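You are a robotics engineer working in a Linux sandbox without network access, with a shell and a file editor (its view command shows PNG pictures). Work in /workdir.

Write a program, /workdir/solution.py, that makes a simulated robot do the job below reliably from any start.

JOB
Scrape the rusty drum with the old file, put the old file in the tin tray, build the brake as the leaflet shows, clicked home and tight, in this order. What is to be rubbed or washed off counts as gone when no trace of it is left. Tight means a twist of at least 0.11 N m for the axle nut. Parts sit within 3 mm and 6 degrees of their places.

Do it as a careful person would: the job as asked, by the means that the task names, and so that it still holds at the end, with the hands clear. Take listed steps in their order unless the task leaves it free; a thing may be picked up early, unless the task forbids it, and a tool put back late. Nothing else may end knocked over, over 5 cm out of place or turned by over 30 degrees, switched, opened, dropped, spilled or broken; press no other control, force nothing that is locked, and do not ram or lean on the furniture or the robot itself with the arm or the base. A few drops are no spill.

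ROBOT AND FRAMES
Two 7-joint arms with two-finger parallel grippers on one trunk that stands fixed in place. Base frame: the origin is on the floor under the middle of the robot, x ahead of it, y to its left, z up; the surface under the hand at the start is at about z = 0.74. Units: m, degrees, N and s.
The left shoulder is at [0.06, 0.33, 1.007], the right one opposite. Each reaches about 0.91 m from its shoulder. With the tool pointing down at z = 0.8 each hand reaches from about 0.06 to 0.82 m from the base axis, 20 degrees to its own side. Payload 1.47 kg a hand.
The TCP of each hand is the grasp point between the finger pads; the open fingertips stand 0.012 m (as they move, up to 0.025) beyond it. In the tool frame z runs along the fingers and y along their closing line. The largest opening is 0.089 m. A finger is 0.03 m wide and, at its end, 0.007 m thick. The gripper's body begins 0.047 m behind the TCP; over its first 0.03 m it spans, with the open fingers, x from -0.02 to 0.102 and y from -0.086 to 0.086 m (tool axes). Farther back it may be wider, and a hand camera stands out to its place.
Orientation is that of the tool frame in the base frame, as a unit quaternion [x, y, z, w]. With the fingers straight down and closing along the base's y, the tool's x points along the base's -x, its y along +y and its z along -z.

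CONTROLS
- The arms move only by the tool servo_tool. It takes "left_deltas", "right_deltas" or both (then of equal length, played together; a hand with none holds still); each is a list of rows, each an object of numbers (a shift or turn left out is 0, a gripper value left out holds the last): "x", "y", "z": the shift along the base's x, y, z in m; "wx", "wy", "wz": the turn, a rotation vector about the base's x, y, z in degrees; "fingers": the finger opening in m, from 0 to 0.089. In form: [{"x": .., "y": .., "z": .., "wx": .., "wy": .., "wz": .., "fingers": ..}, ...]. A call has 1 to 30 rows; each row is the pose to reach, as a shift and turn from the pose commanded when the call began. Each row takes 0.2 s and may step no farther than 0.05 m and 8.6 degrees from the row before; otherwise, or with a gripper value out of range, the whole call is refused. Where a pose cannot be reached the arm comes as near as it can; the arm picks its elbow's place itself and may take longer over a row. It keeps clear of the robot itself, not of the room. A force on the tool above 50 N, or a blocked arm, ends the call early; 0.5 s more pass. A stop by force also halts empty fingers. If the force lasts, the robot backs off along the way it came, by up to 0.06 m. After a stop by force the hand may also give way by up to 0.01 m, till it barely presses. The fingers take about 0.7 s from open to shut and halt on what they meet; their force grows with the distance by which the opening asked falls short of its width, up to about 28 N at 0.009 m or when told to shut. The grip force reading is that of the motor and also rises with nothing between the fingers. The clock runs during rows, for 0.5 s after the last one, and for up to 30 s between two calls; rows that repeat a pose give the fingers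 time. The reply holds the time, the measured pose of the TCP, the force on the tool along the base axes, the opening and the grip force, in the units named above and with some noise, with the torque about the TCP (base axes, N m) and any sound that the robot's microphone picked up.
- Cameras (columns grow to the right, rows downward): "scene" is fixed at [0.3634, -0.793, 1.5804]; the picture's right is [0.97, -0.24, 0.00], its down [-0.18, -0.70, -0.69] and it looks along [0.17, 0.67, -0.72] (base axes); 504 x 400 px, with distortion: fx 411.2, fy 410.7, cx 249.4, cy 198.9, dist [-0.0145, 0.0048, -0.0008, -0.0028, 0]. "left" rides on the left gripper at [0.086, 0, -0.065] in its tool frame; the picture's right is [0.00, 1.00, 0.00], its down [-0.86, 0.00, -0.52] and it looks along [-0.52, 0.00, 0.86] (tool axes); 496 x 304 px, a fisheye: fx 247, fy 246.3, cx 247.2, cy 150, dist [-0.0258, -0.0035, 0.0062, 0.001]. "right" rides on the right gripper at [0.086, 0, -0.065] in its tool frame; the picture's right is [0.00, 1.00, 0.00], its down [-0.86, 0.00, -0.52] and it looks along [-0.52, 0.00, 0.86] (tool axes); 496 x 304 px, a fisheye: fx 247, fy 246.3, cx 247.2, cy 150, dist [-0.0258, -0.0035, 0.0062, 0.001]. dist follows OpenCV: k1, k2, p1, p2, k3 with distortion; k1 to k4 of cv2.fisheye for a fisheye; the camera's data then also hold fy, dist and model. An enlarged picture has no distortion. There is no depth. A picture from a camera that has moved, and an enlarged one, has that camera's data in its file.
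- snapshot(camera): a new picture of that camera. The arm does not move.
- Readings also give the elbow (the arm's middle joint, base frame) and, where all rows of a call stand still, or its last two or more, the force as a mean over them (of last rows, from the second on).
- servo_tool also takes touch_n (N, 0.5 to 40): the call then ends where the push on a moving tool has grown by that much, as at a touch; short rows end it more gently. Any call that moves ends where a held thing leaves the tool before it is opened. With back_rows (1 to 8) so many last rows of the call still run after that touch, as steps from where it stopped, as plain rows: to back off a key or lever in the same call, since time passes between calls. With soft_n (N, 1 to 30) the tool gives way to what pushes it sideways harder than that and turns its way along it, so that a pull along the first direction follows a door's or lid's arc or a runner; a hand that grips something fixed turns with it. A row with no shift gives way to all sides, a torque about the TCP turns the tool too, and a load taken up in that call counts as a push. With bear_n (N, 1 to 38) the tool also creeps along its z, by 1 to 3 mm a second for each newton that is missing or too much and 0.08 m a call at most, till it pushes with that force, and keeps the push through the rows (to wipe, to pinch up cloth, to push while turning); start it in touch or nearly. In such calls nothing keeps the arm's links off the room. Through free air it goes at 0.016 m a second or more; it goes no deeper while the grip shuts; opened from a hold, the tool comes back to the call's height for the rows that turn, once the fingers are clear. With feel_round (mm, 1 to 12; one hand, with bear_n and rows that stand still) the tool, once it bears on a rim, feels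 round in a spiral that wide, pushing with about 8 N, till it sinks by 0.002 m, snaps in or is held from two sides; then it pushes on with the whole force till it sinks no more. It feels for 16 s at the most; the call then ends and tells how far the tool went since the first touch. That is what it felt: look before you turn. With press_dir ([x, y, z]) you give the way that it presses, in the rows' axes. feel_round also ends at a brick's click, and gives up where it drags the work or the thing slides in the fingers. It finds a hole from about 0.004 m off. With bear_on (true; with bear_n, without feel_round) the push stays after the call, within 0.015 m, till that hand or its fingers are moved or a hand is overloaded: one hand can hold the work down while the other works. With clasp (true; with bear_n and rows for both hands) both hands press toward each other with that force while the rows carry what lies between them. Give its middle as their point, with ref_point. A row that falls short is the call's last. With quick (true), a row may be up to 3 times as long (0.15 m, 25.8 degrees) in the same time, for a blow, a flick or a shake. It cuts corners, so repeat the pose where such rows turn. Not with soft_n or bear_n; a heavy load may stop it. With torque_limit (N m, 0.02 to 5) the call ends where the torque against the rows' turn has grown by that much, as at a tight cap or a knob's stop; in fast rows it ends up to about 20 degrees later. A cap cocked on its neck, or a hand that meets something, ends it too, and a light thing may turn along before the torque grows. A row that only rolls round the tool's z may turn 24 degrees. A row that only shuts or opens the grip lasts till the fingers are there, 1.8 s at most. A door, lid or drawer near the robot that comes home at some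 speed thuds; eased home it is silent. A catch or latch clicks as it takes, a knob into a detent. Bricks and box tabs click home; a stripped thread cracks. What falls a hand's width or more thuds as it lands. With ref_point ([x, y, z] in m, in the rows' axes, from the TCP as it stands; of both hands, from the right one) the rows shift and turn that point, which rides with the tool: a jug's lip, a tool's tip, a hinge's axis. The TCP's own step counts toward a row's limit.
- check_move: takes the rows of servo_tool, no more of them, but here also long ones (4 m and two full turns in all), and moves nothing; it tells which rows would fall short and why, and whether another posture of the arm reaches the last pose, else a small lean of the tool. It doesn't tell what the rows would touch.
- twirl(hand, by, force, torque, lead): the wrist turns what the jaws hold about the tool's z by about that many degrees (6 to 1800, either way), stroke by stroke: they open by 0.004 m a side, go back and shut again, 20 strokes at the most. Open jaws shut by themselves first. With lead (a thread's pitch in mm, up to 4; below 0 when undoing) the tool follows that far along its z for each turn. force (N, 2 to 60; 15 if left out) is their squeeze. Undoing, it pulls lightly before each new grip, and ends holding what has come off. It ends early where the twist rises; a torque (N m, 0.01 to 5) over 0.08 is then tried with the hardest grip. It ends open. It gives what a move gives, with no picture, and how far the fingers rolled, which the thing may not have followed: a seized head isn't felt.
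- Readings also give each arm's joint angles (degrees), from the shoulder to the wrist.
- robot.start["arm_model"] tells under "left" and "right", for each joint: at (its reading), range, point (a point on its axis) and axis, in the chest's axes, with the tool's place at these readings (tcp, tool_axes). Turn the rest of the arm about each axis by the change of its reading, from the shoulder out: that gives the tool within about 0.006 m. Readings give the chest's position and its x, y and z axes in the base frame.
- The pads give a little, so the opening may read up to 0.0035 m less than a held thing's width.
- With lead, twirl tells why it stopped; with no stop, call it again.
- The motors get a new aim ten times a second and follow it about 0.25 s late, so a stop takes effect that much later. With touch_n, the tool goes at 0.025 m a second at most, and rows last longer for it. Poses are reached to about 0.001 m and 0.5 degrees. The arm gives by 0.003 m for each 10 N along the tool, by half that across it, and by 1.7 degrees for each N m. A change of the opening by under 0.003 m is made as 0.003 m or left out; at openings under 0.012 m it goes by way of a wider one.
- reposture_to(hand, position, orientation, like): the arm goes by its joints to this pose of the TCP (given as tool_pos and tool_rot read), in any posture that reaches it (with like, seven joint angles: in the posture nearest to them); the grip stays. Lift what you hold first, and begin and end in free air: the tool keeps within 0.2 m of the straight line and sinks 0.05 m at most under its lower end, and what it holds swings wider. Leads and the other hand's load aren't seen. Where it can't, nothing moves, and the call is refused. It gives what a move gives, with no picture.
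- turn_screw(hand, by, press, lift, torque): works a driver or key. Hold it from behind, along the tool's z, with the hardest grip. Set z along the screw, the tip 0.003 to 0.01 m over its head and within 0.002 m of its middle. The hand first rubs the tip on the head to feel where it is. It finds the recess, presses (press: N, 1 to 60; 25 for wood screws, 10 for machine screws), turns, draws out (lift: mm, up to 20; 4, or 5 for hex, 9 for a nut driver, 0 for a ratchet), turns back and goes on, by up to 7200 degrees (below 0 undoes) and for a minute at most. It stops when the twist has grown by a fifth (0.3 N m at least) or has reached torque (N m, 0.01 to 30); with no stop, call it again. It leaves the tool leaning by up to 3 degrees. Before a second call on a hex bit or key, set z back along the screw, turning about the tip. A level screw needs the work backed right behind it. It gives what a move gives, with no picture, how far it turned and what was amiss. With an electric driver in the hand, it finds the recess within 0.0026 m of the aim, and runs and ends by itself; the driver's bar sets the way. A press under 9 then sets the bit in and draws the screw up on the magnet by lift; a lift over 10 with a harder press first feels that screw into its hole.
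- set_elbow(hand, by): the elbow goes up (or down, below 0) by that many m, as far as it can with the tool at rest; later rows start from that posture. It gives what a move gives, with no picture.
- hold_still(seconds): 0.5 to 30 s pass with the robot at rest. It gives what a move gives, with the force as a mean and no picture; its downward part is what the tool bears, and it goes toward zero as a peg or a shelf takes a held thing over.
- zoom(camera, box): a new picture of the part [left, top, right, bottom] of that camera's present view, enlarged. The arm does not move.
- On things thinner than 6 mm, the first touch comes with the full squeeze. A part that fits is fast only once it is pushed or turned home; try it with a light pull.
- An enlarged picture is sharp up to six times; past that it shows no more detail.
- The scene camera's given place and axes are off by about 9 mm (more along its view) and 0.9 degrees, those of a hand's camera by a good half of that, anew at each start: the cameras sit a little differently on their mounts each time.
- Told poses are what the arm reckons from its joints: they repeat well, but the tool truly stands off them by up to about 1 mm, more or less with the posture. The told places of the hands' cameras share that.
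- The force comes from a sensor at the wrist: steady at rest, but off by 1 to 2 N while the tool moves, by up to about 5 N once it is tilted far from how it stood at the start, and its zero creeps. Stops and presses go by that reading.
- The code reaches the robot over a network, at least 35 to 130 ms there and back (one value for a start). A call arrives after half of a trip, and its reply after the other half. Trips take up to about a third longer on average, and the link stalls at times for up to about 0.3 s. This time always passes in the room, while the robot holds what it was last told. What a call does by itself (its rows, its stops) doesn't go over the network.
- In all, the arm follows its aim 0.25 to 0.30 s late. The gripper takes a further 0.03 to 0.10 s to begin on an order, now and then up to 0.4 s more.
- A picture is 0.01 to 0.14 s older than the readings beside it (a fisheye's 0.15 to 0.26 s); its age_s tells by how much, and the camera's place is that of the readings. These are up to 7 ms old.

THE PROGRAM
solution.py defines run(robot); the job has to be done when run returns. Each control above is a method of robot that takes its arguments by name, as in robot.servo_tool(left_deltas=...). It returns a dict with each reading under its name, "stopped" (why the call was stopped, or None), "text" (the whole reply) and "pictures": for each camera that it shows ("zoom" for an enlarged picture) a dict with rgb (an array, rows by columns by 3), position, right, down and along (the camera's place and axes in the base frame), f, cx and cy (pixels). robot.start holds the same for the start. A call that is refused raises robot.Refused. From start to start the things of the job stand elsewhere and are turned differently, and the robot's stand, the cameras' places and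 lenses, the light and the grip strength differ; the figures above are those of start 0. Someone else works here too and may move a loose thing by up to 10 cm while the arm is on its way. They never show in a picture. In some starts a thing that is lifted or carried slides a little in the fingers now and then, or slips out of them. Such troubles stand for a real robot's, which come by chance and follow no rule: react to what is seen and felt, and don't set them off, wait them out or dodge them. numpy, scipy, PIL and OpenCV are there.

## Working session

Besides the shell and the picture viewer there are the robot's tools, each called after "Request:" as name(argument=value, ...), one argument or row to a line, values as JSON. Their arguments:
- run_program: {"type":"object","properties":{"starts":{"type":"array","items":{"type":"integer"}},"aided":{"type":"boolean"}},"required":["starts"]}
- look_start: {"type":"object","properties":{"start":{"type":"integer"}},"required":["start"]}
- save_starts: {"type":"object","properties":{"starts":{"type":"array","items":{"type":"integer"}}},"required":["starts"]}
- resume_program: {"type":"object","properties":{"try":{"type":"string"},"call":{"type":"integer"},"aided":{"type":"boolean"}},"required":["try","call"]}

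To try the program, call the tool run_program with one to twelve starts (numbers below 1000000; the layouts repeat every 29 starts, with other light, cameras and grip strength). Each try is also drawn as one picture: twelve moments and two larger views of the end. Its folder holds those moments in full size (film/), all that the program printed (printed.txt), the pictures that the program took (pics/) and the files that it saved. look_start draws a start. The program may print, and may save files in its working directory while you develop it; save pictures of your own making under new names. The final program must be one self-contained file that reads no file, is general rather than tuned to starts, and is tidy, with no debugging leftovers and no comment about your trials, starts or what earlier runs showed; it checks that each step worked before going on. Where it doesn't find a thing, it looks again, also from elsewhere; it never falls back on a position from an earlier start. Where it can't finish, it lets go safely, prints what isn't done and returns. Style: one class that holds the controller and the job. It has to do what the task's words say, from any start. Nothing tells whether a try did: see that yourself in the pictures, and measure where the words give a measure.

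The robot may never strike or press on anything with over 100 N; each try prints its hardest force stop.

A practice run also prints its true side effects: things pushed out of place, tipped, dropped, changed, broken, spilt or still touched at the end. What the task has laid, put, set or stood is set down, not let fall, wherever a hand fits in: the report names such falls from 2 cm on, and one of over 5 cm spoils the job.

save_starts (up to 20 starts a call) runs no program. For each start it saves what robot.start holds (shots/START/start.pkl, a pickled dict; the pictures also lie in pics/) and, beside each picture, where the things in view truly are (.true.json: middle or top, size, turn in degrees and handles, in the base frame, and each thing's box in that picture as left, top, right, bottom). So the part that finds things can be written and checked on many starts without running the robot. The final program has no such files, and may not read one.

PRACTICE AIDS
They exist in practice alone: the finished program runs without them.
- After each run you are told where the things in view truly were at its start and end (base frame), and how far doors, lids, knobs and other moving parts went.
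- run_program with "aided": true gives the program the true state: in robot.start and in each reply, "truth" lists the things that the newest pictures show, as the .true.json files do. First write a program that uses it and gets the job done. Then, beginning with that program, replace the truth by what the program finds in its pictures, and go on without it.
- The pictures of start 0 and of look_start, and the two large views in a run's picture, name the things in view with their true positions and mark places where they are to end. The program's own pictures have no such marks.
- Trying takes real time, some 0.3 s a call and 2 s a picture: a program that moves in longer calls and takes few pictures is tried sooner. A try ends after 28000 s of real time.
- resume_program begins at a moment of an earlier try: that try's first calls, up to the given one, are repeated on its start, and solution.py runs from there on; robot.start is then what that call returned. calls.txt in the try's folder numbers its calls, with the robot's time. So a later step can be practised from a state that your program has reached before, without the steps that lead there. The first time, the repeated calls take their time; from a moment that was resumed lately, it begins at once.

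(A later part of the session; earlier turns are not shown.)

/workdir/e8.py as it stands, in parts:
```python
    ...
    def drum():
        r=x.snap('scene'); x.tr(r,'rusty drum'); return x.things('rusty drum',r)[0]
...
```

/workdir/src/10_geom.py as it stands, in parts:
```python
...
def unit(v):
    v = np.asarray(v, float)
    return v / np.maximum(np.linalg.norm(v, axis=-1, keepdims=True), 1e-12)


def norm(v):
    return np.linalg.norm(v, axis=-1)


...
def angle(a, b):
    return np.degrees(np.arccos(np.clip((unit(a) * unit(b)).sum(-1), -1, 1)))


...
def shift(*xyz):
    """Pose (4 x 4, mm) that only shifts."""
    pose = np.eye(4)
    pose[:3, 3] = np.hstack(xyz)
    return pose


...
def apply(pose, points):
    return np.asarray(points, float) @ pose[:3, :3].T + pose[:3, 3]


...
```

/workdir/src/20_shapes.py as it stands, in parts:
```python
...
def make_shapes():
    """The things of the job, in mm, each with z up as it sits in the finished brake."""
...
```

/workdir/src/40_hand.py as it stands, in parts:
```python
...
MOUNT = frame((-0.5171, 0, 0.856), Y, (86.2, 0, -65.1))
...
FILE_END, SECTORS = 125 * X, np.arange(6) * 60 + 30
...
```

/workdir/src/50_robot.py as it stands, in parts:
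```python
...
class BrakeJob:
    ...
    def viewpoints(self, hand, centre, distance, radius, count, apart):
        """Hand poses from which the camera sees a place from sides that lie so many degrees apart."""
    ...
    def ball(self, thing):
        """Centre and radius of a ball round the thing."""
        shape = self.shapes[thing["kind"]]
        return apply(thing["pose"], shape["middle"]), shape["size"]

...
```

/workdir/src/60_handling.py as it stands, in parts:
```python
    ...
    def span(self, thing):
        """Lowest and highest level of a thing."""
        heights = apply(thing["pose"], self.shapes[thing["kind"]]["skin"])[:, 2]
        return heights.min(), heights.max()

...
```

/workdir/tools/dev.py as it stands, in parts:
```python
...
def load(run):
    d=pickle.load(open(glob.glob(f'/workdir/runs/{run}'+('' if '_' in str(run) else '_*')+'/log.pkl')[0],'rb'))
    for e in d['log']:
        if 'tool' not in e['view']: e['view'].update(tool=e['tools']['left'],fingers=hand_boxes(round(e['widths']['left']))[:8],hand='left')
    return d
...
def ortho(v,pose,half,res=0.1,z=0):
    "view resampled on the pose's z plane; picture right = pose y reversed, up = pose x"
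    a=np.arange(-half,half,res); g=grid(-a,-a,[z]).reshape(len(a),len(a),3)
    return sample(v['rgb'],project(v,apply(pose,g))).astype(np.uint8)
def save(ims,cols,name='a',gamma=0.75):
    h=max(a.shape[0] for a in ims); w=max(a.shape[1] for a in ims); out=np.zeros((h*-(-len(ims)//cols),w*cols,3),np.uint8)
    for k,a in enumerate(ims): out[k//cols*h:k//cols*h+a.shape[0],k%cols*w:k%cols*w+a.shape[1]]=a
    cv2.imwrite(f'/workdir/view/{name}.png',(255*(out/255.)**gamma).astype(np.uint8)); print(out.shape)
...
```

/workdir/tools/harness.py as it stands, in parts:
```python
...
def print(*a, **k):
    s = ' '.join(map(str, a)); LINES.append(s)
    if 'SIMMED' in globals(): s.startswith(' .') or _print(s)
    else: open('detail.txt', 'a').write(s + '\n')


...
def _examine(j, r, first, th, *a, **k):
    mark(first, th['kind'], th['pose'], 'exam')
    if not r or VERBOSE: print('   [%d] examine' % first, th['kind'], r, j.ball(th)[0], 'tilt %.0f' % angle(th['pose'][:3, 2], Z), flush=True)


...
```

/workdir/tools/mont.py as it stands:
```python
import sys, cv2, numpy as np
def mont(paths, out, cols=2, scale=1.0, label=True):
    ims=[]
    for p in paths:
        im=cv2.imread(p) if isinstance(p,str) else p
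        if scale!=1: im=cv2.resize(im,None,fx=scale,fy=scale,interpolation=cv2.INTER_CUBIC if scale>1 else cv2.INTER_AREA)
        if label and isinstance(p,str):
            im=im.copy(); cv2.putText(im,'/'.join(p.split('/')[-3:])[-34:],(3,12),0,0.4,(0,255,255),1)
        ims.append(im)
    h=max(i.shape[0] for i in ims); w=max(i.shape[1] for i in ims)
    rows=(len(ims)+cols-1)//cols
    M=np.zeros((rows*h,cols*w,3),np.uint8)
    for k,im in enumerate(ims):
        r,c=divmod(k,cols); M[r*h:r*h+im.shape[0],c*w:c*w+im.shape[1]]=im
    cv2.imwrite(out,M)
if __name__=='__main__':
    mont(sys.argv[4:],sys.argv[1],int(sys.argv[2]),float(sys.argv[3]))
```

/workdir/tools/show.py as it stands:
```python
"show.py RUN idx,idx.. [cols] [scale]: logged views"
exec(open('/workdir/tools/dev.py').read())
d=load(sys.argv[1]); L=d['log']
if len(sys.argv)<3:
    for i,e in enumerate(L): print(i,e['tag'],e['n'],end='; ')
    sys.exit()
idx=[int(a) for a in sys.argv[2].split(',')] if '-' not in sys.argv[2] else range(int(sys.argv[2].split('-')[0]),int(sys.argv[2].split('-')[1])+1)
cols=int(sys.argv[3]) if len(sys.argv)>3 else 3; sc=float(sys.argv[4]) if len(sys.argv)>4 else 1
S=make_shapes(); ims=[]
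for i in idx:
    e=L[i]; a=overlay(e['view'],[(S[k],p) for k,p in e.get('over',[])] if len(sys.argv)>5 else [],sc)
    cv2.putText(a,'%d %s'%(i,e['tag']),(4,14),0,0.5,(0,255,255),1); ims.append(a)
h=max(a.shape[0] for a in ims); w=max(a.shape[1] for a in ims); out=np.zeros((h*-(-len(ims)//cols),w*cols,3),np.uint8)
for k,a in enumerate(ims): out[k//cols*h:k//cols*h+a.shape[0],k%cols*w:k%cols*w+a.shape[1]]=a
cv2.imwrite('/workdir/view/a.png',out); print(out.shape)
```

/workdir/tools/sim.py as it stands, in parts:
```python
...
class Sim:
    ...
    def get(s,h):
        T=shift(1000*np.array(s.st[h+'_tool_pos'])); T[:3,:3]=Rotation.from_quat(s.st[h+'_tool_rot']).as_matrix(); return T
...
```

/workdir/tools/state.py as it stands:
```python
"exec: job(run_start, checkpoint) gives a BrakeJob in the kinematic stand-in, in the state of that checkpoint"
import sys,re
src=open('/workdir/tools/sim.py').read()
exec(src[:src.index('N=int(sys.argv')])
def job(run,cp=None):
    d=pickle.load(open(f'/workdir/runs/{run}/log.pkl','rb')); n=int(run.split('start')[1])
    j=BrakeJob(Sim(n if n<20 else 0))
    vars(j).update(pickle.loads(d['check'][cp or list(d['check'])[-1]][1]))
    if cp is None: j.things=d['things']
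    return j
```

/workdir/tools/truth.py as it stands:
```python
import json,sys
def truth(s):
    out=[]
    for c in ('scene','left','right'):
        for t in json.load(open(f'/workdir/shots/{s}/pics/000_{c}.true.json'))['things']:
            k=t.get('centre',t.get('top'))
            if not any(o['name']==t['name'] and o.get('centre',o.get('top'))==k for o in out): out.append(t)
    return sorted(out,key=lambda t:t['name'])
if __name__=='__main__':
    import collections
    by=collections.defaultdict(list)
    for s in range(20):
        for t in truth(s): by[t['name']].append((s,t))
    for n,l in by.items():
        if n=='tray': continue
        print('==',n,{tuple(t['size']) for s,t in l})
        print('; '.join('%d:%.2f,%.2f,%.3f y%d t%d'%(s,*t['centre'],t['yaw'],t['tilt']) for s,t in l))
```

```bash
cd /workdir && cat > m33.py <<'EOF'
exec(open('tools/state.py').read())
j=job('039_start3')
for t in j.things: print(t['kind'],j.ball(t)[0],'tilt %.0f'%angle(t['pose'][:3,2],Z),'low %.1f'%(j.span(t)[0]-j.table),t.get('fixed'))
EOF
python3 m33.py; grep -v '^ \.' runs/039_start3/detail.txt | sed -n '/CHECKPOINT 5/,$p' | cut -c1-150
```

```text
plate [614.1 -60.6 792. ] tilt 0 low 1.0 True
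block [ 418.5 -119.8  744.3] tilt 0 low 0.0 True
board [531.5 336.2 754.2] tilt 0 low 12.0 True
file [420.6 -61.6 751.1] tilt 0 low -0.2 None
shoe [ 614.5 -128.7  814.3] tilt 0 low 60.0 True
spring [654.4 -60.5 817.4] tilt 0 low 67.3 True
spring [574.4 -60.6 817.4] tilt 0 low 67.3 True
bearing [545.7 471.  746. ] tilt 0 low 0.7 None
bearing [762.5  13.5 746.3] tilt 0 low 1.0 None
cap [685.4 243.4 771.5] tilt 0 low 11.5 None
cylinder [680.4 -60.5 813.2] tilt 0 low 60.3 True
spacer [651.  309.1 771.1] tilt 0 low 11.8 None
coil [614.3   8.4 822.8] tilt 0 low 77.3 True
nut [507.6 206.6 744.7] tilt 0 low 0.9 None
retainer [629.8 473.8 743.5] tilt 0 low 0.2 None
retainer [606.1 227.1 755.4] tilt 0 low 12.1 None
leaflet [945.  -85.9 851.1] tilt 0 low -0.5 False
drum [ 595.3 -468.1  773.7] tilt 0 low 0.4 False
tray [ 397.6 -398.4  749.8] tilt 0 low -0.0 False
shoe [614.3   7.6 814.3] tilt 0 low 60.0 True
coil [686.   33.1 738. ] tilt 66 low -9.4 None
== CHECKPOINT 5 call 585 t1006
   [100] glance coil [ 1.   0.7 -0.1] [-0.  0.  0.] q 0.81
#597 t1024 picked coil lean 0 left [705.7 462.6 800.2] F [-0.5  0.4 -0.6] w 13.3
   [101] held coil [0.3 0.  0.5] [-0.   0.4  0. ] q 0.76
#607 t1038   touch left off [ 0.4 -0.1  0.9] [ 0.3 -0.2  0. ] F [-0.8  0.2  0.5] w 13.3
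#608 t1040   press 6  left off [0.1 0.1 0.9] [ 0.2 -0.3  0.1] F [-1.3  0.6  6.8] w 13.3
#611 t1044   unloaded left off [ 0.2 -0.1  0.8] [ 0.3 -0.2  0.1] F [-1.2  0.4  2.6] w 13.3
   [102] glance coil [0.1 0.7 0.6] [0. 0. 0.] q 0.78
== CHECKPOINT 6 call 615 t1048
Traceback (most recent call last):
  File "solution.py", line 2215, in run
    try: main(j)
  File "solution.py", line 2247, in main
    j.attempt(j.mount_drum,place) if kind=='drum' else j.attempt(j.mount_part,kind,place,height)
  File "solution.py", line 2101, in attempt
    return step(*arguments)
  File "solution.py", line 2063, in mount_part
    hand, goal = self.fetch(kind, self.plate @ place)
  File "solution.py", line 1662, in fetch
    self.slide((astray or loose)[0])
  File "solution.py", line 2159, in new
    first = len(LOG); r = old(j, *a, **k); after(j, r, first, *a, **k); return r
  File "solution.py", line 1559, in slide
    hand, free, _ = self.put_finger(thing, point, 49, way)
  File "solution.py", line 1534, in put_finger
    raise Trouble("the " + thing["kind"] + " cannot be reached")
<run_path>.Trouble: the coil cannot be reached
```

```bash
cd /workdir && sed -n '/^def recognise/,/^def hand_eye/p;/^def colour_map/,$p' src/30_vision.py; python3 - <<'EOF'
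exec(open('tools/dev.py').read())
d=load('039_start3')
for i,e in enumerate(d['log'][:52]):
    if 'over' in e: print(i,e['tag'],apply(e['over'][0][1],make_shapes()[e['over'][0][0]]['middle']) if 'coil' in e['tag'] else '')
EOF
python3 tools/truth.py 3 2>/dev/null | head -30
```

```text
def recognise(kind, shape, centre, views, span=8, like=None):
    """The pose and support of a thing whose middle is within span of the centre, and whose turn is like this."""
    poses, steps = attitudes(kind)
    if like is not None and kind in ("shoe", "file"):
        along = int(kind == "shoe")
        poses = [pose for pose in poses if angle(pose[:3, along], like[:3, along]) < (17 if along else 9)]
    slack = np.clip(shape["radius"] / 11, 1.3, 4)
    reach = spaced(-span, span, 1.3 * slack)
    poses = [found for side in (-1, 0, 1) for found in search(
        shape, [placed(pose, centre) @ shift(-shape["middle"]) for pose in poses if round(0.7 * pose[2, 2]) == side],
        grid(reach, reach, reach[1:-1]), views, slack, 3 - abs(side))]
    return sharpen(shape, poses, steps, views, slack)


def locate(shape, pose, views, spans, swing):
    """The pose and support of a big thing that stands level, within these spans (x, y) and swing of this pose."""
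    slack = np.clip(max(spans) / 15, 2, 6)
    yaws, places = np.unique(spaced(-swing, swing, 0.6 * slack)), grid(*(spaced(-s, s, slack) for s in spans), [0])
    return sharpen(shape, search(shape, [pose @ turn(yaw * Z) for yaw in yaws], places, views, slack, 3),
                   np.array([0, 0, 0.7 * slack * bool(swing)]), views, slack)


def tints(view):
    """Redness, yellowness and brightness of each pixel (as logarithms) against its wide surroundings."""
    if "tints" not in view:
        red, green, blue = np.moveaxis(np.log(cv2.GaussianBlur(view["rgb"].astype(np.float32), (0, 0), 0.8) + 6), -1, 0)
        tint = np.dstack([red - green, (red + green) / 2 - blue, green])
        usual = median_filter(cv2.resize(tint, (62, 62), interpolation=cv2.INTER_AREA), (17, 17, 1), mode="reflect")
        view["tints"] = tint - cv2.resize(usual, tint.shape[1::-1])
    return view["tints"]


def ramp(values, low, high):
    return np.clip((values - low) / (high - low), 0, 1)


def stamp(pixels, size, radius):
    """A mask of this size with a dot at each of the pixel places."""
    mask = np.zeros(np.add(size, 2), np.uint8)
    col, row = np.clip(np.round(pixels) + 1, 0, np.add(size[::-1], 1)).astype(int).T
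    mask[row, col] = 1
    return cv2.dilate(mask[1:-1, 1:-1], cv2.getStructuringElement(cv2.MORPH_ELLIPSE, (2 * radius + 1,) * 2))


def colour_map(spots, views, screens):
def colour_map(spots, views, screens):
    """How much each spot looks, from all sides, like something odd, green, red, dark or grey."""
    """How much each spot looks, from all sides, like something odd, green, red, dark or grey."""
    total, count = 0, 0
    total, count = 0, 0
    for view in views:
    for view in views:
        pixels, (red, yellow, bright) = project(view, spots), np.moveaxis(tints(view), -1, 0)
        pixels, (red, yellow, bright) = project(view, spots), np.moveaxis(tints(view), -1, 0)
        looks = np.dstack([ramp(norm(np.dstack([red / 0.06, yellow / 0.12, np.minimum(bright, 0) / 0.45])), 0.7, 1.7),
        looks = np.dstack([ramp(norm(np.dstack([red / 0.06, yellow / 0.12, np.minimum(bright, 0) / 0.45])), 0.7, 1.7),
                           ramp(-red, 0.2, 0.4), ramp(red, 0.1, 0.3), ramp(-bright, 0.35, 0.8), ramp(-yellow, 0.1, 0.25)])
                           ramp(-red, 0.2, 0.4), ramp(red, 0.1, 0.3), ramp(-bright, 0.35, 0.8), ramp(-yellow, 0.1, 0.25)])
        covered = sample(stamp(project(view, screens), red.shape, 5), pixels)
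        covered = sample(stamp(project(view, screens), red.shape, 5), pixels)
        seen = in_sight(view, spots)[:, None] & (covered == 0)
        seen = in_sight(view, spots)[:, None] & (covered == 0)
        total, count = total + seen * np.hstack([sample(looks[..., :4], pixels), sample(looks[..., 4], pixels)]), count + seen
        total, count = total + seen * np.hstack([sample(looks[..., :4], pixels), sample(looks[..., 4], pixels)]), count + seen
    return dict(zip(("odd", "green", "red", "dark", "grey"), (total / (count + 0.3)).T))
    return dict(zip(("odd", "green", "red", "dark", "grey"), (total / (count + 0.3)).T))




def best_footprint(kind, shape, field):
def best_footprint(kind, shape, field):
    """Where on a map with cells of CELL mm the thing's footprint fits best: score, cell and turn."""
    """Where on a map with cells of CELL mm the thing's footprint fits best: score, cell and turn."""
    poses = [pose for pose in attitudes(kind)[0] if abs(pose[2, 1]) < 0.01 and pose[2, 2] > -0.4
    poses = [pose for pose in attitudes(kind)[0] if abs(pose[2, 1]) < 0.01 and pose[2, 2] > -0.4
             and (pose[2, 2] > 0.9999) != (kind == "cylinder")]
             and (pose[2, 2] > 0.9999) != (kind == "cylinder")]
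    half, best = int(shape["radius"] / CELL) + 8, (-np.inf, None, None)
    half, best = int(shape["radius"] / CELL) + 8, (-np.inf, None, None)
    for pose in poses:
    for pose in poses:
        cells = apply(pose, shape["skin"] - shape["middle"])[:, 1::-1] / CELL + half
        cells = apply(pose, shape["skin"] - shape["middle"])[:, 1::-1] / CELL + half
        inner = cv2.erode(stamp(cells, (2 * half + 1,) * 2, 1), np.ones((2, 2)))
        inner = cv2.erode(stamp(cells, (2 * half + 1,) * 2, 1), np.ones((2, 2)))
        outer = stamp(cells, inner.shape, 5) - stamp(cells, inner.shape, 2)
        outer = stamp(cells, inner.shape, 5) - stamp(cells, inner.shape, 2)
        score = cv2.filter2D(field, -1, inner / inner.sum() - 0.7 * outer / outer.sum(), borderType=cv2.BORDER_CONSTANT)
        score = cv2.filter2D(field, -1, inner / inner.sum() - 0.7 * outer / outer.sum(), borderType=cv2.BORDER_CONSTANT)
        if score.max() > best[0]:
        if score.max() > best[0]:
            best = score.max(), score.argmax(), pose
            best = score.max(), score.argmax(), pose
    return best
    return best




def rust_left(shape, pose, views):
def rust_left(shape, pose, views):
    """The azimuths at which the drum's floor is redder than bare iron."""
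    """The azimuths at which the drum's floor is redder than bare iron."""
    return np.zeros(0)
    return np.zeros(0)
20 exam file 
21 exam file 
22 exam shoe 
23 exam shoe 
24 exam shoe 
25 exam shoe 
26 exam spring 
27 exam spring 
28 exam spring 
29 exam spring 
30 exam bearing 
31 exam bearing 
32 exam bearing 
33 exam bearing 
34 exam cap 
35 exam cap 
36 exam cylinder 
37 exam cylinder 
38 exam spacer 
39 exam spacer 
40 exam coil [699.7844 460.9402 747.4198]
41 exam coil [699.7844 460.9402 747.4198]
42 exam coil [686.2894  29.5384 745.5093]
43 exam coil [686.2894  29.5384 745.5093]
44 exam nut 
45 exam nut 
46 exam retainer 
47 exam retainer 
48 exam retainer 
49 exam retainer 
== axle nut {(0.026, 0.026, 0.012)}
0:0.70,0.07,0.746 y26 t0; 1:0.81,0.32,0.746 y-47 t0; 2:0.58,0.32,0.758 y-44 t0; 3:0.51,0.21,0.746 y14 t0; 4:0.31,0.13,0.746 y-93 t0; 5:0.69,0.35,0.758 y180 t0; 6:0.37,0.49,0.758 y-122 t0; 7:0.65,0.54,0.752 y-100 t36; 8:0.38,0.26,0.746 y-133 t0; 9:0.66,0.44,0.758 y27 t0; 10:0.31,0.30,0.746 y-5 t0; 11:0.53,0.49,0.758 y176 t0; 12:0.26,0.39,0.746 y113 t0; 13:0.80,0.46,0.746 y104 t0; 14:0.36,0.52,0.746 y-13 t0; 15:0.59,0.36,0.758 y-174 t0; 16:0.45,-0.10,0.746 y29 t0; 17:0.37,0.40,0.758 y-109 t0; 18:0.59,0.00,0.746 y120 t0; 19:0.54,0.21,0.758 y-140 t0
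== bearing spacer {(0.024, 0.024, 0.04)}
0:0.55,0.30,0.772 y59 t0; 1:0.72,0.41,0.772 y139 t0; 2:0.48,0.35,0.772 y-134 t0; 3:0.65,0.31,0.772 y-116 t0; 4:0.71,0.35,0.760 y148 t0; 5:0.42,0.28,0.772 y-117 t0; 6:0.50,0.38,0.772 y83 t0; 7:0.55,0.16,0.760 y-89 t0; 8:0.50,0.45,0.760 y4 t0; 9:0.67,0.27,0.760 y-101 t0; 10:0.43,0.28,0.772 y80 t0; 11:0.61,0.22,0.760 y92 t0; 12:0.55,0.38,0.772 y156 t0; 13:0.66,0.20,0.760 y115 t0; 14:0.70,0.51,0.760 y-93 t0; 15:0.46,0.27,0.772 y54 t0; 16:0.63,0.41,0.760 y-56 t0; 17:0.47,0.58,0.760 y-48 t0; 18:0.72,0.39,0.760 y15 t0; 19:0.66,0.01,0.760 y64 t0
== grease cap {(0.052, 0.052, 0.036)}
0:0.54,0.20,0.764 y92 t16; 1:0.64,0.59,0.758 y-93 t0; 2:0.50,0.46,0.758 y-14 t0; 3:0.68,0.24,0.770 y-84 t0; 7:0.57,0.33,0.770 y109 t0; 9:0.84,0.39,0.764 y48 t16; 11:0.79,0.32,0.758 y87 t0; 13:0.79,0.20,0.758 y176 t0; 14:0.77,0.45,0.758 y-91 t0; 15:0.44,0.40,0.770 y126 t0; 16:0.65,0.09,0.758 y174 t0
== hold-down spring {(0.014, 0.013, 0.014)}
0:0.38,0.38,0.747 y152 t0; 1:0.41,0.52,0.747 y24 t0; 3:0.70,0.46,0.747 y116 t0; 4:0.25,0.20,0.747 y60 t0; 4:0.71,0.17,0.747 y0 t0; 5:0.79,0.37,0.747 y120 t0; 5:0.57,0.41,0.747 y118 t0; 6:0.52,0.17,0.747 y-53 t0; 6:0.41,0.13,0.747 y161 t0; 7:0.53,0.43,0.759 y177 t0; 8:0.53,0.30,0.759 y91 t0; 8:0.35,0.32,0.747 y-97 t0; 10:0.45,0.40,0.747 y-34 t0; 10:0.36,0.36,0.747 y12 t0; 11:0.77,0.54,0.747 y97 t0; 12:0.42,0.41,0.759 y55 t0; 12:0.50,0.45,0.759 y83 t0; 13:0.41,0.41,0.747 y24 t0; 14:0.36,0.42,0.747 y173 t0; 16:0.53,0.32,0.759 y170 t0; 17:0.44,0.39,0.759 y15 t0; 17:0.35,0.53,0.759 y112 t0; 18:0.67,0.29,0.759 y-67 t0; 18:0.52,0.23,0.759 y-103 t0; 19:0.51,0.14,0.747 y-90 t0; 19:0.47,-0.01,0.747 y-91 t0
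== new brake shoe {(0.061, 0.15, 0.03)}
0:0.52,0.12,0.755 y91 t0; 0:0.86,0.41,0.755 y-9 t0; 1:0.52,0.18,0.755 y82 t0; 1:0.75,0.20,0.755 y2 t0; 2:0.34,0.18,0.755 y-158 t0; 2:0.61,0.12,0.755 y-134 t0; 3:0.53,0.12,0.755 y101 t0; 3:0.71,0.09,0.755 y90 t0; 4:0.45,0.08,0.755 y111 t0; 4:0.63,0.10,0.755 y-84 t0; 5:0.40,0.12,0.755 y-146 t0; 5:0.76,0.02,0.755 y-154 t0; 6:0.40,0.22,0.755 y95 t0; 6:0.67,0.28,0.755 y158 t0; 7:0.44,0.27,0.755 y84 t0; 7:0.69,0.12,0.755 y12 t0; 8:0.57,0.12,0.755 y37 t0; 8:0.75,0.15,0.755 y62 t0; 9:0.56,0.26,0.755 y154 t0; 9:0.83,0.21,0.755 y-3 t0; 10:0.53,0.10,0.755 y87 t0; 10:0.70,0.06,0.755 y-27 t0; 11:0.43,0.22,0.755 y88 t0; 11:0.72,0.21,0.755 y50 t0; 12:0.39,0.22,0.755 y-179 t0; 12:0.66,0.08,0.755 y176 t0; 13:0.54,0.10,0.755 y-89 t0; 13:0.72,0.12,0.755 y90 t0; 14:0.47,0.17,0.755 y90 t0; 14:0.72,-0.03,0.755 y150 t0; 15:0.45,0.14,0.755 y96 t0; 15:0.67,-0.11,0.755 y168 t0; 16:0.53,0.08,0.755 y96 t0; 16:0.74,0.05,0.755 y-178 t0; 17:0.32,0.24,0.755 y115 t0; 17:0.54,0.20,0.755 y96 t0; 18:0.41,0.01,0.755 y144 t0; 18:0.65,0.07,0.755 y90 t0; 19:0.39,0.10,0.755 y-112 t0; 19:0.68,0.09,0.755 y-100 t0
== old file {(0.25, 0.024, 0.024)}
0:0.38,0.03,0.752 y93 t0; 1:0.40,0.05,0.752 y-84 t0; 2:0.32,-0.05,0.752 y90 t0; 3:0.42,-0.08,0.752 y-91 t0; 4:0.30,-0.06,0.752 y-86 t0; 5:0.41,-0.13,0.752 y-81 t0; 6:0.28,0.04,0.752 y-104 t0; 7:0.38,0.07,0.752 y-123 t0; 8:0.45,0.11,0.753 y95 t1; 9:0.45,0.07,0.752 y-98 t0; 10:0.35,0.01,0.752 y77 t0; 11:0.49,-0.00,0.752 y-81 t0; 12:0.32,0.04,0.752 y-85 t0; 13:0.44,-0.06,0.752 y-56 t0; 14:0.36,0.00,0.752 y-95 t0; 15:0.32,0.04,0.752 y90 t0; 16:0.37,0.07,0.752 y-107 t0; 17:0.36,0.05,0.752 y-114 t0; 18:0.32,0.11,0.752 y90 t0; 19:0.35,-0.10,0.752 y-108 t0
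== return spring {(0.112, 0.01, 0.019)}
0:0.62,0.37,0.757 y177 t90; 0:0.61,0.47,0.751 y124 t177; 1:0.55,0.38,0.757 y180 t90; 1:0.37,0.35,0.745 y-31 t90; 2:0.46,0.10,0.745 y-136 t90; 2:0.34,0.40,0.745 y-118 t90; 3:0.38,0.23,0.745 y48 t90; 3:0.69,0.38,0.757 y-3 t90; 4:0.46,0.33,0.757 y172 t90; 4:0.28,0.37,0.751 y-18 t177; 5:0.70,0.21,0.757 y13 t90; 5:0.75,0.28,0.757 y179 t90; 6:0.32,0.32,0.757 y-154 t98; 6:0.53,0.26,0.745 y81 t90; 7:0.35,0.39,0.749 y93 t180; 7:0.41,0.51,0.757 y110 t90; 8:0.46,0.34,0.764 y-90 t0; 8:0.81,0.31,0.745 y77 t90; 9:0.44,0.56,0.745 y-79 t90; 9:0.75,0.38,0.757 y-100 t90; 10:0.52,0.40,0.756 y-82 t132; 10:0.52,0.24,0.757 y154 t90; 11:0.54,0.41,0.757 y29 t90; 11:0.39,0.44,0.745 y105 t90; 12:0.34,0.37,0.757 y51 t90; 12:0.44,0.51,0.757 y-103 t90; 13:0.51,0.46,0.745 y-8 t90; 13:0.51,0.27,0.757 y1 t90; 14:0.38,0.24,0.745 y177 t90; 14:0.55,0.47,0.757 y179 t90; 15:0.52,0.49,0.745 y-151 t90; 15:0.57,0.10,0.745 y101 t90; 16:0.48,0.32,0.757 y-92 t90; 16:0.41,0.23,0.759 y175 t164; 17:0.30,0.43,0.745 y-98 t90; 17:0.53,0.48,0.757 y130 t90; 18:0.61,0.22,0.757 y2 t90; 18:0.34,0.28,0.745 y-85 t90; 19:0.34,0.35,0.745 y79 t90; 19:0.45,0.34,0.757 y156 t90
== rusty drum {(0.195, 0.195, 0.073)}
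0:0.65,-0.30,0.776 y-160 t0; 1:0.70,-0.16,0.776 y14 t0; 2:0.64,-0.41,0.776 y126 t0; 3:0.64,-0.35,0.776 y-70 t0; 4:0.57,-0.35,0.776 y-39 t0; 5:0.64,-0.38,0.776 y-20 t0; 6:0.55,-0.20,0.776 y130 t0; 7:0.58,-0.28,0.776 y117 t0; 8:0.60,-0.32,0.776 y99 t0; 9:0.74,-0.14,0.776 y-73 t0; 10:0.62,-0.42,0.776 y-3 t0; 11:0.66,-0.15,0.776 y-90 t0; 12:0.55,-0.20,0.776 y11 t0; 13:0.67,-0.37,0.776 y30 t0; 14:0.60,-0.29,0.776 y-144 t0; 15:0.58,-0.34,0.776 y57 t0; 16:0.67,-0.37,0.776 y30 t0; 17:0.58,-0.29,0.776 y38 t0; 18:0.57,-0.37,0.776 y8 t0; 19:0.65,-0.38,0.776 y-84 t0
== spring retainer {(0.016, 0.016, 0.008)}
0:0.82,0.18,0.744 y71 t0; 1:0.46,0.39,0.756 y99 t0; 1:0.36,0.45,0.744 y177 t0; 2:0.41,0.45,0.744 y113 t0; 2:0.74,0.10,0.744 y94 t0; 3:0.63,0.47,0.744 y156 t0; 3:0.60,0.23,0.756 y-26 t0; 4:0.36,0.28,0.756 y-34 t0; 4:0.34,0.51,0.744 y-49 t0; 5:0.37,0.26,0.744 y-23 t0; 5:0.48,0.28,0.756 y-111 t0; 6:0.31,0.42,0.747 y-68 t90; 6:0.47,0.30,0.744 y19 t180; 7:0.63,0.38,0.756 y149 t0; 7:0.33,0.24,0.744 y89 t0; 8:0.38,0.37,0.744 y55 t0; 8:0.69,0.48,0.744 y101 t0; 9:0.59,0.35,0.744 y-64 t180; 9:0.68,0.50,0.756 y110 t0; 10:0.41,0.14,0.744 y162 t0; 10:0.83,0.23,0.744 y-125 t0; 11:0.86,0.51,0.744 y96 t0; 11:0.62,0.42,0.756 y-135 t0; 12:0.48,0.22,0.744 y-145 t0; 12:0.27,0.31,0.744 y166 t0; 13:0.48,0.34,0.756 y41 t0; 13:0.39,0.26,0.744 y162 t0; 14:0.63,0.37,0.756 y127 t0; 14:0.46,0.11,0.744 y-26 t0; 15:0.77,0.43,0.744 y163 t0; 15:0.76,0.24,0.744 y57 t0; 16:0.56,0.24,0.756 y-87 t0; 16:0.38,0.27,0.744 y-105 t0; 17:0.62,0.34,0.756 y-9 t0; 17:0.25,0.48,0.744 y-161 t0; 18:0.79,-0.03,0.744 y41 t0; 18:0.55,0.42,0.744 y57 t0; 19:0.64,0.24,0.756 y175 t0; 19:0.34,0.20,0.744 y73 t0
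== tin tray {(0.3, 0.09, 0.02)}
0:0.45,-0.32,0.750 y-91 t0; 9:0.46,-0.23,0.750 y-81 t0
== wheel bearing {(0.04, 0.04, 0.012)}
0:0.72,0.14,0.746 y-75 t0; 0:0.75,0.27,0.758 y2 t0; 1:0.84,0.44,0.746 y131 t0; 1:0.57,0.44,0.758 y-156 t0; 2:0.84,0.37,0.746 y-113 t0; 2:0.47,0.24,0.758 y-169 t0; 3:0.55,0.47,0.746 y101 t0; 3:0.76,0.01,0.746 y-173 t0; 4:0.59,0.48,0.746 y87 t0; 4:0.50,0.50,0.746 y147 t0; 5:0.64,0.48,0.746 y153 t0; 5:0.64,0.34,0.758 y167 t0; 6:0.49,0.48,0.758 y73 t0; 6:0.56,0.42,0.758 y-98 t0; 7:0.56,0.50,0.758 y-9 t0; 7:0.82,0.44,0.746 y-174 t0; 8:0.73,0.38,0.758 y-112 t0; 8:0.73,0.03,0.746 y-45 t0; 9:0.43,0.46,0.746 y96 t0; 9:0.44,0.38,0.746 y74 t0; 10:0.59,0.47,0.746 y-157 t0; 10:0.61,0.33,0.758 y-87 t0; 11:0.91,0.34,0.746 y-43 t0; 11:0.66,0.60,0.746 y18 t0; 12:0.73,0.32,0.746 y92 t0; 12:0.62,0.59,0.746 y67 t0; 13:0.71,0.27,0.758 y82 t0; 13:0.78,0.37,0.752 y44 t20; 14:0.58,0.40,0.758 y-4 t0; 14:0.55,0.32,0.758 y-159 t0; 15:0.70,0.12,0.746 y128 t0; 15:0.51,0.32,0.758 y-96 t0; 16:0.90,0.32,0.746 y-166 t0; 16:0.69,0.22,0.758 y-114 t0; 17:0.67,0.60,0.746 y89 t0; 17:0.54,0.35,0.758 y-124 t0; 18:0.61,0.45,0.746 y25 t0; 18:0.53,0.11,0.746 y75 t0; 19:0.43,0.43,0.746 y-21 t0; 19:0.86,0.23,0.746 y30 t0
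== wheel cylinder {(0.054, 0.022, 0.027)}
0:0.38,0.23,0.751 y-105 t86; 1:0.69,0.30,0.753 y21 t153; 2:0.66,0.35,0.763 y2 t86; 3:0.55,0.28,0.763 y-135 t86; 4:0.70,0.24,0.751 y-87 t86; 5:0.60,0.25,0.763 y-58 t86; 6:0.73,0.48,0.751 y-45 t86; 7:0.33,0.50,0.751 y-77 t86; 8:0.64,0.31,0.763 y-48 t86; 9:0.63,0.55,0.763 y-86 t86; 10:0.61,0.26,0.763 y-101 t86; 11:0.37,0.32,0.751 y64 t86; 12:0.49,0.58,0.751 y-164 t86; 13:0.62,0.45,0.751 y-178 t86; 14:0.63,0.13,0.751 y0 t86; 15:0.29,0.24,0.751 y123 t86; 16:0.52,0.18,0.763 y-69 t86; 17:0.70,0.34,0.751 y-95 t86; 18:0.71,-0.00,0.751 y165 t86; 19:0.75,0.37,0.751 y-37 t86
```

```bash
cd /workdir && python3 tools/show.py 039_start3 42,43 2 1 o; sed -n '/^def attitudes/,/^def recognise/p;/^def sharpen/,/^def /p' src/30_vision.py | awk '!seen[$0]++'
```

```text
(496, 992, 3)
def attitudes(kind):
    """A coarse set of the ways in which a thing can lie, and how far apart they are in slope, roll and yaw."""
    if kind in ("cylinder", "spring", "shoe", "file"):
        yaws, steps, slopes, rolls = dict(
            cylinder=(180, (25, 36, 18), (0, 25, -25), range(0, 360, 36)),
            spring=(180, (8, 60, 6), (0, 8, -8), (0, 90, 180, 270)),
            shoe=(360, (8, 14, 8), (0, 8, -8), (0, 14, -14, 90, -90)),
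            file=(360, (45, 4, 4), (0, 45, 90, 135), (0, 4, -4)))[kind]
        angles = grid(np.arange(0, yaws, steps[2]), slopes, rolls)
    else:
        steps, tilts = (20, 20, 50), range(0, 181 if kind in ("cap", "nut") else 91, 18)
        angles = [(yaw, 0, tilt) for tilt in tilts
                  for yaw in np.linspace(0, 360, 1 + int(19 * np.sin(np.radians(tilt))), endpoint=False)]
    return [turn(yaw * Z) @ turn(slope * X) @ turn(roll * Y) @ turn(spin * Z) for yaw, slope, roll in angles
            for spin in ((0, 30) if kind == "nut" else (0,))], np.array(steps)

def sharpen(shape, poses, steps, views, slack):
    """The best of some coarse poses, made exact, and its support; steps tells how far off their turn may be."""
    middle, free = shape["middle"], np.any(steps[:2])
    for share in (0.4, 0.15):
        slack = max(0.8, 0.6 * slack)
        spins, near = np.unique(grid(*[(-share, 0, share)] * 3) * steps, axis=0), np.arange(-2, 3) * slack
        poses = [search(shape, [pose @ turn(spin, middle) for spin in spins], grid(near, near, near if free else [0]),
                        views, slack, 1)[0] for pose in poses]
    pose, shares = max((fit(shape, pose, views, FREE if free else STANDING) for pose in poses),
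                       key=lambda found: (found[1] - 0.4).sum())
    if free and abs(pose[2, 2]) > 0.8:
        level = frame(pose[2, 2] * Z, pose[:3, 0], apply(pose, middle)) @ shift(-middle)
        level, borne = fit(shape, level, views, LEVEL)
        if borne.mean() > shares.mean() - 0.07:
            return level, borne.mean()
    return pose, shares.mean()
def recognise(kind, shape, centre, views, span=8, like=None):
```

View /workdir/view/a.png

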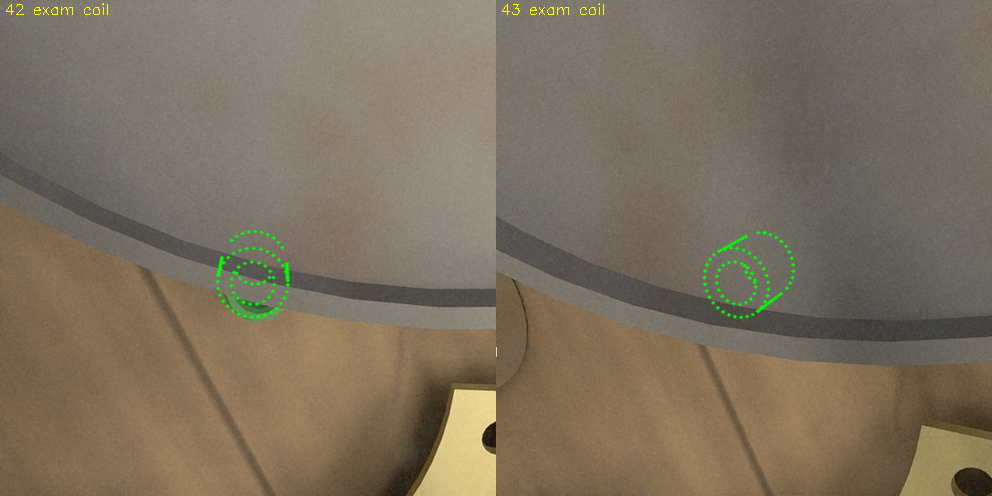

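```bash
cd /workdir && cat > m33.py <<'EOF'
exec(open('tools/state.py').read())
j=job('039_start3','s'); d=pickle.load(open('runs/039_start3/log.pkl','rb'))
c=np.array([686.3,29.5,745.5]); sk=j.shapes['plate']['skin']; print(len(sk),norm(sk[:,:2]).max(), (c-j.plate[:3,3]))
for i in (42,43):
    v=d['log'][i]['view']; e=unit(v['pose'][:3,3]-c); a=apply(j.plate,sk)-c; print(v['hand'],v['pose'][:3,3],e,norm(np.cross(a[a[:,2]>25],e)).min())
for h in j.arm:
  for t in j.viewpoints(h,c,165,42,2,48): print(h,unit(t[:3]@MOUNT[:,3]-c))
EOF
python3 m33.py; sed -n '/plate = /,/drum = /p' src/20_shapes.py; sed -n '/^def showing/,/^def /p' src/30_vision.py
```

```text
14386 108.89444430272832 [ 71.9  90.1 -53.8]
left [664.7  -6.7 894.9] [-0.1 -0.2  1. ] 0.6438993490608664
left [614.6  16.3 882.3] [-0.5 -0.1  0.9] 0.8840199285464029
left [-0.1 -0.2  1. ]
left [-0.4 -0.1  0.9]
def showing(shape, pose, view):
    """The shape's edge samples (in its own axes) that the view can show."""
    edges = outline(shape, apply(inv(pose), view["pose"][:3, 3]))
    return edges[in_sight(view, apply(pose, edges[:, :3]))]


def support(view, edges):
```

```bash
cd /workdir && grep -v '^ \.' runs/039_start0/detail.txt | grep -n "\] drum\|grabbed\|Looking\|CHECKP\|set down\|taken over\|stopped\|REFUSED\|out of reach\|surveyed\|examine" | cut -c1-150; python3 - <<'EOF'
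import pickle,numpy as np
np.set_printoptions(precision=1,suppress=True)
d=pickle.load(open('/workdir/runs/039_start0/log.pkl','rb'))
for k,(n,b) in d['check'].items():
    t=[t for t in pickle.loads(b)['things'] if t['kind']=='tray'][0]; print(k,t['pose'][:2,3],end='; ')
EOF
```

```text
2:#163 t341 surveyed
3:== CHECKPOINT s call 163 t341
4:   [50] drum [  32.5 -238.2   13. ] yaw -25.0
6:#180 t372 grabbed right off [-0.3 -0.  -0.3] [-0.1 -0.3 -0.3] F [ 0.  -0.2  0.2] w 52.1
7:   [53] drum [   7.3 -241.8   13. ] yaw -4.2
9:#203 t407 grabbed right off [-0.3 -0.1 -0.5] [ 0.2  0.1 -0. ] F [0.7 0.2 0.1] w 51.6
10:   [56] drum [  10.1 -240.4   13. ] yaw -1.1
12:#226 t442 grabbed right off [-0.5 -1.   0.2] [-0.7  0.1 -0.2] F [-0.6 -2.1  0.7] w 7.3
14:#238 t466 grabbed left off [-1.1 -0.2 -1.8] [0.3 0.3 0. ] F [-2.3 -0.2 -0.5] w 9.2
16:#251 t489 grabbed right off [ 0.5 -0.5 -0.5] [-0.2 -0.1  0.1] F [ 4.  -0.4  1. ] w 9.7
17:   #257 servo: right hand out of reach, approached as far as the arm can: row 4 (row 4: the arm is stretched; short by 0.015 m and 0.0 degrees)
18:   [61] drum [   7.6 -406.8  -59.8] yaw 89.1
19:== CHECKPOINT 0 call 266 t518
22:   #280 REFUSED reposture_to: it found no way there; nothing moved
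23:   #282 REFUSED reposture_to: it found no way there; nothing moved
24:   #284 REFUSED reposture_to: it found no way there; nothing moved
26:#301 t575 set down right [ 339.7 -479.6 1066.9] F [ 0.1 -0.1  0.4] w 63.2
47:== CHECKPOINT 1 call 361 t697
55:== CHECKPOINT 2 call 389 t741
59:#418 t787 set down left [515.4 122.5 877. ] F [-0.1  0.1 -0.6] w 88.8
67:== CHECKPOINT 3 call 448 t836
71:#477 t908 taken over right [446.9  32.7 989.6] F [ 0.4 -0.4 -0.7] w 10.0
83:== CHECKPOINT 4 call 510 t957
87:#540 t1010 taken over right [443.5 -25.7 985.2] F [ 1.1 -0.4 -1. ] w 10.0
88:   #541 REFUSED reposture_to: it found no way there; nothing moved
89:   #543 REFUSED reposture_to: it found no way there; nothing moved
100:== CHECKPOINT 5 call 577 t1066
108:== CHECKPOINT 6 call 607 t1110
111:   #620 servo: heard: thud | stopped in row 5 (left hand): the held thing left the tool
112:Looking again: a thing slipped out of the fingers
113:#669 t1199 surveyed
117:#698 t1264 set down left [494.2 132.3 832.1] F [ 0.3 -0.2 -0.3] w 22.7
121:#727 t1311 set down left [410.5  17.  830.9] F [0.5 0.2 0. ] w 22.4
129:== CHECKPOINT 7 call 757 t1358
142:== CHECKPOINT 8 call 802 t1422
156:== CHECKPOINT 9 call 849 t1490
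164:== CHECKPOINT 10 call 880 t1551
170:   #904 servo: the left tool went since the first touch: [0.0, -0.0001, -0.0307] | stopped in row 2 (left hand): it sank and bears again, or is he
174:== CHECKPOINT 11 call 908 t1594
175:   [130] drum [   7.6 -406.9  -59.8] yaw 89.0
177:#927 t1626 grabbed right off [-0.1 -0.3  0.1] [ 0.3 -0.3  0.1] F [ 0.8  0.2 -0.8] w 50.0
178:   [133] drum [  -2.6 -213.5  -59.8] yaw 89.4
180:#951 t1666 grabbed right off [ 0.4 -0.2  0.4] [ 0.2  0.  -0. ] F [ 1.7 -2.5 -1.3] w 9.2
182:#960 t1681 grabbed left off [ 0.  -0.1 -0.1] [0.1 0.1 0.1] F [ 0.1 -0.4 -0.5] w 9.2
184:   #962 servo: stopped in row 15 (right hand): the held thing left the tool
185:Looking again: a thing slipped out of the fingers
186:#1007 t1746 surveyed
187:   [149] drum [ -21.1 -313.6  -60. ] yaw -28.6
189:#1023 t1778 grabbed right off [-0.4 -0.1  0.1] [ 0.2 -0.2  0.1] F [ 1.1  2.3 -0.1] w 52.1
190:   [152] drum [  -3.8 -217.   -60. ] yaw -15.6
192:#1046 t1814 grabbed right off [-0.5 -0.3  0.1] [-0.1 -0.4 -0.6] F [ 0.1 -2.5 -0.9] w 52.1
193:   [155] drum [   0.5 -212.   -60. ] yaw -8.7
195:#1069 t1848 grabbed right off [-0.7 -0.  -0.8] [-0.   0.1 -0.1] F [ 0.6  0.  -0.5] w 52.1
196:   [158] drum [  -3.7 -217.3  -60. ] yaw -4.2
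198:#1092 t1882 grabbed right off [-0.1  0.2  0.1] [-0.2  0.   0.2] F [ 0.3  0.  -1.1] w 52.1
199:   [161] drum [  -0.3 -213.7  -60. ] yaw -2.2
201:#1115 t1916 grabbed right off [ 0.  -0.6  0.2] [-0.2 -0.2  0.2] F [ 1.  -3.1 -0.9] w 9.2
203:#1125 t1932 grabbed left off [-0.2  0.6 -0.1] [ 0.3 -0.1 -0. ] F [ 1.1 -0.1 -0.1] w 9.7
240:== CHECKPOINT 12 call 1185 t2025
246:   #1209 servo: the left tool went since the first touch: [-0.0011, 0.0007, -0.0059] | stopped in row 2 (left hand): it sank and bears again, or i
250:== CHECKPOINT 13 call 1213 t2080
256:   #1239 twirl: fingers rolled: 347.0 | strokes: 5 | stopped: the twist at the wrist rose to the torque asked for
259:== CHECKPOINT 14 call 1242 t2269
272:== CHECKPOINT e call 1286 t2340
s [ 453.7 -318.8]; 0 [ 453.7 -318.8]; 1 [ 453.7 -318.8]; 2 [ 453.7 -318.8]; 3 [ 453.7 -318.8]; 4 [ 453.7 -318.8]; 5 [ 453.7 -318.8]; 6 [ 453.7 -318.8]; 7 [ 453.5 -316.6]; 8 [ 453.5 -316.6]; 9 [ 453.5 -316.6]; 10 [ 453.5 -316.6]; 11 [ 453.5 -316.6]; 12 [ 438.2 -316.8]; 13 [ 438.2 -316.8]; 14 [ 438.2 -316.8]; e [ 438.2 -316.8]; 
```

```bash
cd /workdir && grep -A9 "^#960 " runs/039_start0/detail.txt | cut -c1-250; grep -B6 -A3 "#620 servo" runs/039_start0/detail.txt | cut -c1-200;  grep -B6 -A8 "#280 REF" runs/039_start0/detail.txt | cut -c1-160; cat runs/039_start*/detail.txt | grep -c "picked\|grabbed\|taken over"; cat runs/039_start*/detail.txt | grep -c REFUSED
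```

```text
#960 t1681 grabbed left off [ 0.  -0.1 -0.1] [0.1 0.1 0.1] F [ 0.1 -0.4 -0.5] w 9.2
 .#961 t1683 servo l [ 607.7 -211.9  829.1] F [  0.3   0.4 -10.5] M [-2  8 -4] w9.2 g28 n5 r [ 603.4 -331.5  830.8] F [  0.8  -1.3 -13.7] M [-9  8  1] w9.2 g28 n5 
   carried [  -2.5 -213.5  -44.8] lag [ 0.2 -0.3 -3.6] [-0.7 -0.2 -1.7] F [  0.3   0.4 -10.5] [  0.8  -1.3 -13.7] w 9.2 9.2
   #962 servo: stopped in row 15 (right hand): the held thing left the tool
 .#962 t1686 servo l [ 608.  -211.7  919.1] F [ 0.6 -0.7 -0.5] M [-2  5 -2] w0.0 g22 n27 r [ 605.4 -331.   921.2] F [ 0.4 -0.8 -1.2] M [15 -2  4] w0.0 g23 n27 
Looking again: a thing slipped out of the fingers
 .#964 t1690 servo l [ 607.9 -211.7  919.1] F [ 0.3 -0.5 -0.5] M [-5  2 -1] w12.7 g0 n1 
 .#965 t1691 servo r [ 605.3 -331.   921.1] F [ 0.5 -0.7 -0.8] M [11  2  5] w12.7 g0 n1 
 .#966 t1692 servo r [ 605.1 -331.1 1081.1] F [ 0.2 -0.5 -1. ] M [ 9 -2  3] w12.7 g0 n5 
 .#967 t1694 repos r [ 338.3 -479.4 1080.4] F [ 0.3 -0.4 -0.6] M [7 5 0] w12.7 g0 n0 
 .#615 t1121 servo l [801.2 242.8 789.7] F [ 0.4  0.  -0.3] M [-3  4 -2] w22.4 g0 n2 
 .#616 t1122 servo l [801.3 242.  787.6] F [ 0.4  0.2 -0.1] M [-5  3 -3] w22.4 g0 n2 
 .#617 t1124 servo l [801.7 241.6 769. ] F [ 0.3 -0.2 -0.1] M [0 2 0] w22.4 g0 n2 {'touch_n': 4}
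 .#618 t1125 servo l [801.7 241.6 769.1] F [ 0.3  0.  -0.1] M [-3  2 -1] w13.5 g28 n1 
 .#619 t1127 servo l [801.1 242.  799.4] F [ 0.1 -0.2 -0.1] M [ 0 -1 -1] w13.5 g28 n2 
#619 t1127 picked coil lean 10 left [801.1 242.  799.4] F [ 0.1 -0.2 -0.1] w 13.5
   #620 servo: heard: thud | stopped in row 5 (left hand): the held thing left the tool
 .#620 t1129 servo l [776.5 244.9 955. ] F [ 0.3 -0.1 -0.1] M [-2  2 -1] w0.0 g21 n5 
Looking again: a thing slipped out of the fingers
 .#622 t1132 servo l [776.6 244.9 955. ] F [ 0.3  0.  -0.1] M [-3  2 -1] w12.7 g0 n1 
 .#275 t537 servo r [373.2 228.4 797.4] F [0.1 0.4 0.7] M [-4  6 -3] w62.9 g0 n2 
 .#276 t539 servo r [372.1 228.5 768.2] F [ 0.2 -0.3  0.1] M [5 2 2] w62.9 g0 n2 {'touch_n': 4}
 .#277 t541 servo r [372.1 228.3 768. ] F [-0.1 -0.5  0.3] M [6 1 3] w54.0 g28 n1 
 .#278 t542 servo r [372.2 228.5 797.6] F [ 0.2 -0.2 -1.1] M [3 3 0] w54.0 g28 n2 
#278 t542 picked cylinder lean 28 right [373.1 227.9 797.7] F [ 0.2 -0.2 -1.1] w 54.0
 .#279 t544 servo r [372.6 228.9 840.5] F [ 0.3 -0.2 -1.7] M [1 2 0] w54.0 g27 n2 
   #280 REFUSED reposture_to: it found no way there; nothing moved
 .#281 t545 servo r [372.2 228.4 880.5] F [-0.2  0.  -1. ] M [ 1 -1  0] w54.0 g28 n2 
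   #282 REFUSED reposture_to: it found no way there; nothing moved
 .#283 t547 servo r [372.2 228.5 920. ] F [-0.1  0.1 -1.1] M [-1 -1 -1] w54.0 g28 n2 
   #284 REFUSED reposture_to: it found no way there; nothing moved
 .#285 t548 servo r [372.4 228.5 955.8] F [-0.1  0.3 -0.8] M [-4  2 -3] w54.0 g27 n2 
 .#286 t553 repos r [447.2  23.8 955.7] F [ 0.  -0.1 -0.8] M [3 6 1] w54.0 g27 n0 
 .#287 t556 servo r [446.9  22.7 790.5] F [-0.4 -0.2 -0.9] M [3 2 3] w54.0 g28 n7 
   [64] held cylinder [ 0.4 -0.2 -0.2] [ 0.   2.1 -0.1] q 0.81
120
17
```

```bash
cd /workdir && cat > m34.py <<'EOF'
exec(open('tools/dev.py').read())
ims=[]
for s in (1,2,13):
    d=load('039_start%d'%s); th=pickle.loads(d['check']['t'][1])['things']; drum=[t for t in th if t['kind']=='drum'][0]
    print(s,dict(zip(SECTORS.tolist(),np.roll([40,32,26,20,16,12],s).tolist())))
    P=shift(apply(drum['pose'],41.5*Z))
    for i in (56,72,73,74): ims.append(ortho(d['log'][i]['view'],P,98,0.55)[...,::-1])
save(ims,4,gamma=0.7)
EOF
python3 m34.py
```

```text
1 {30: 12, 90: 40, 150: 32, 210: 26, 270: 20, 330: 16}
2 {30: 16, 90: 12, 150: 40, 210: 32, 270: 26, 330: 20}
13 {30: 12, 90: 40, 150: 32, 210: 26, 270: 20, 330: 16}
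(1071, 1428, 3)
```

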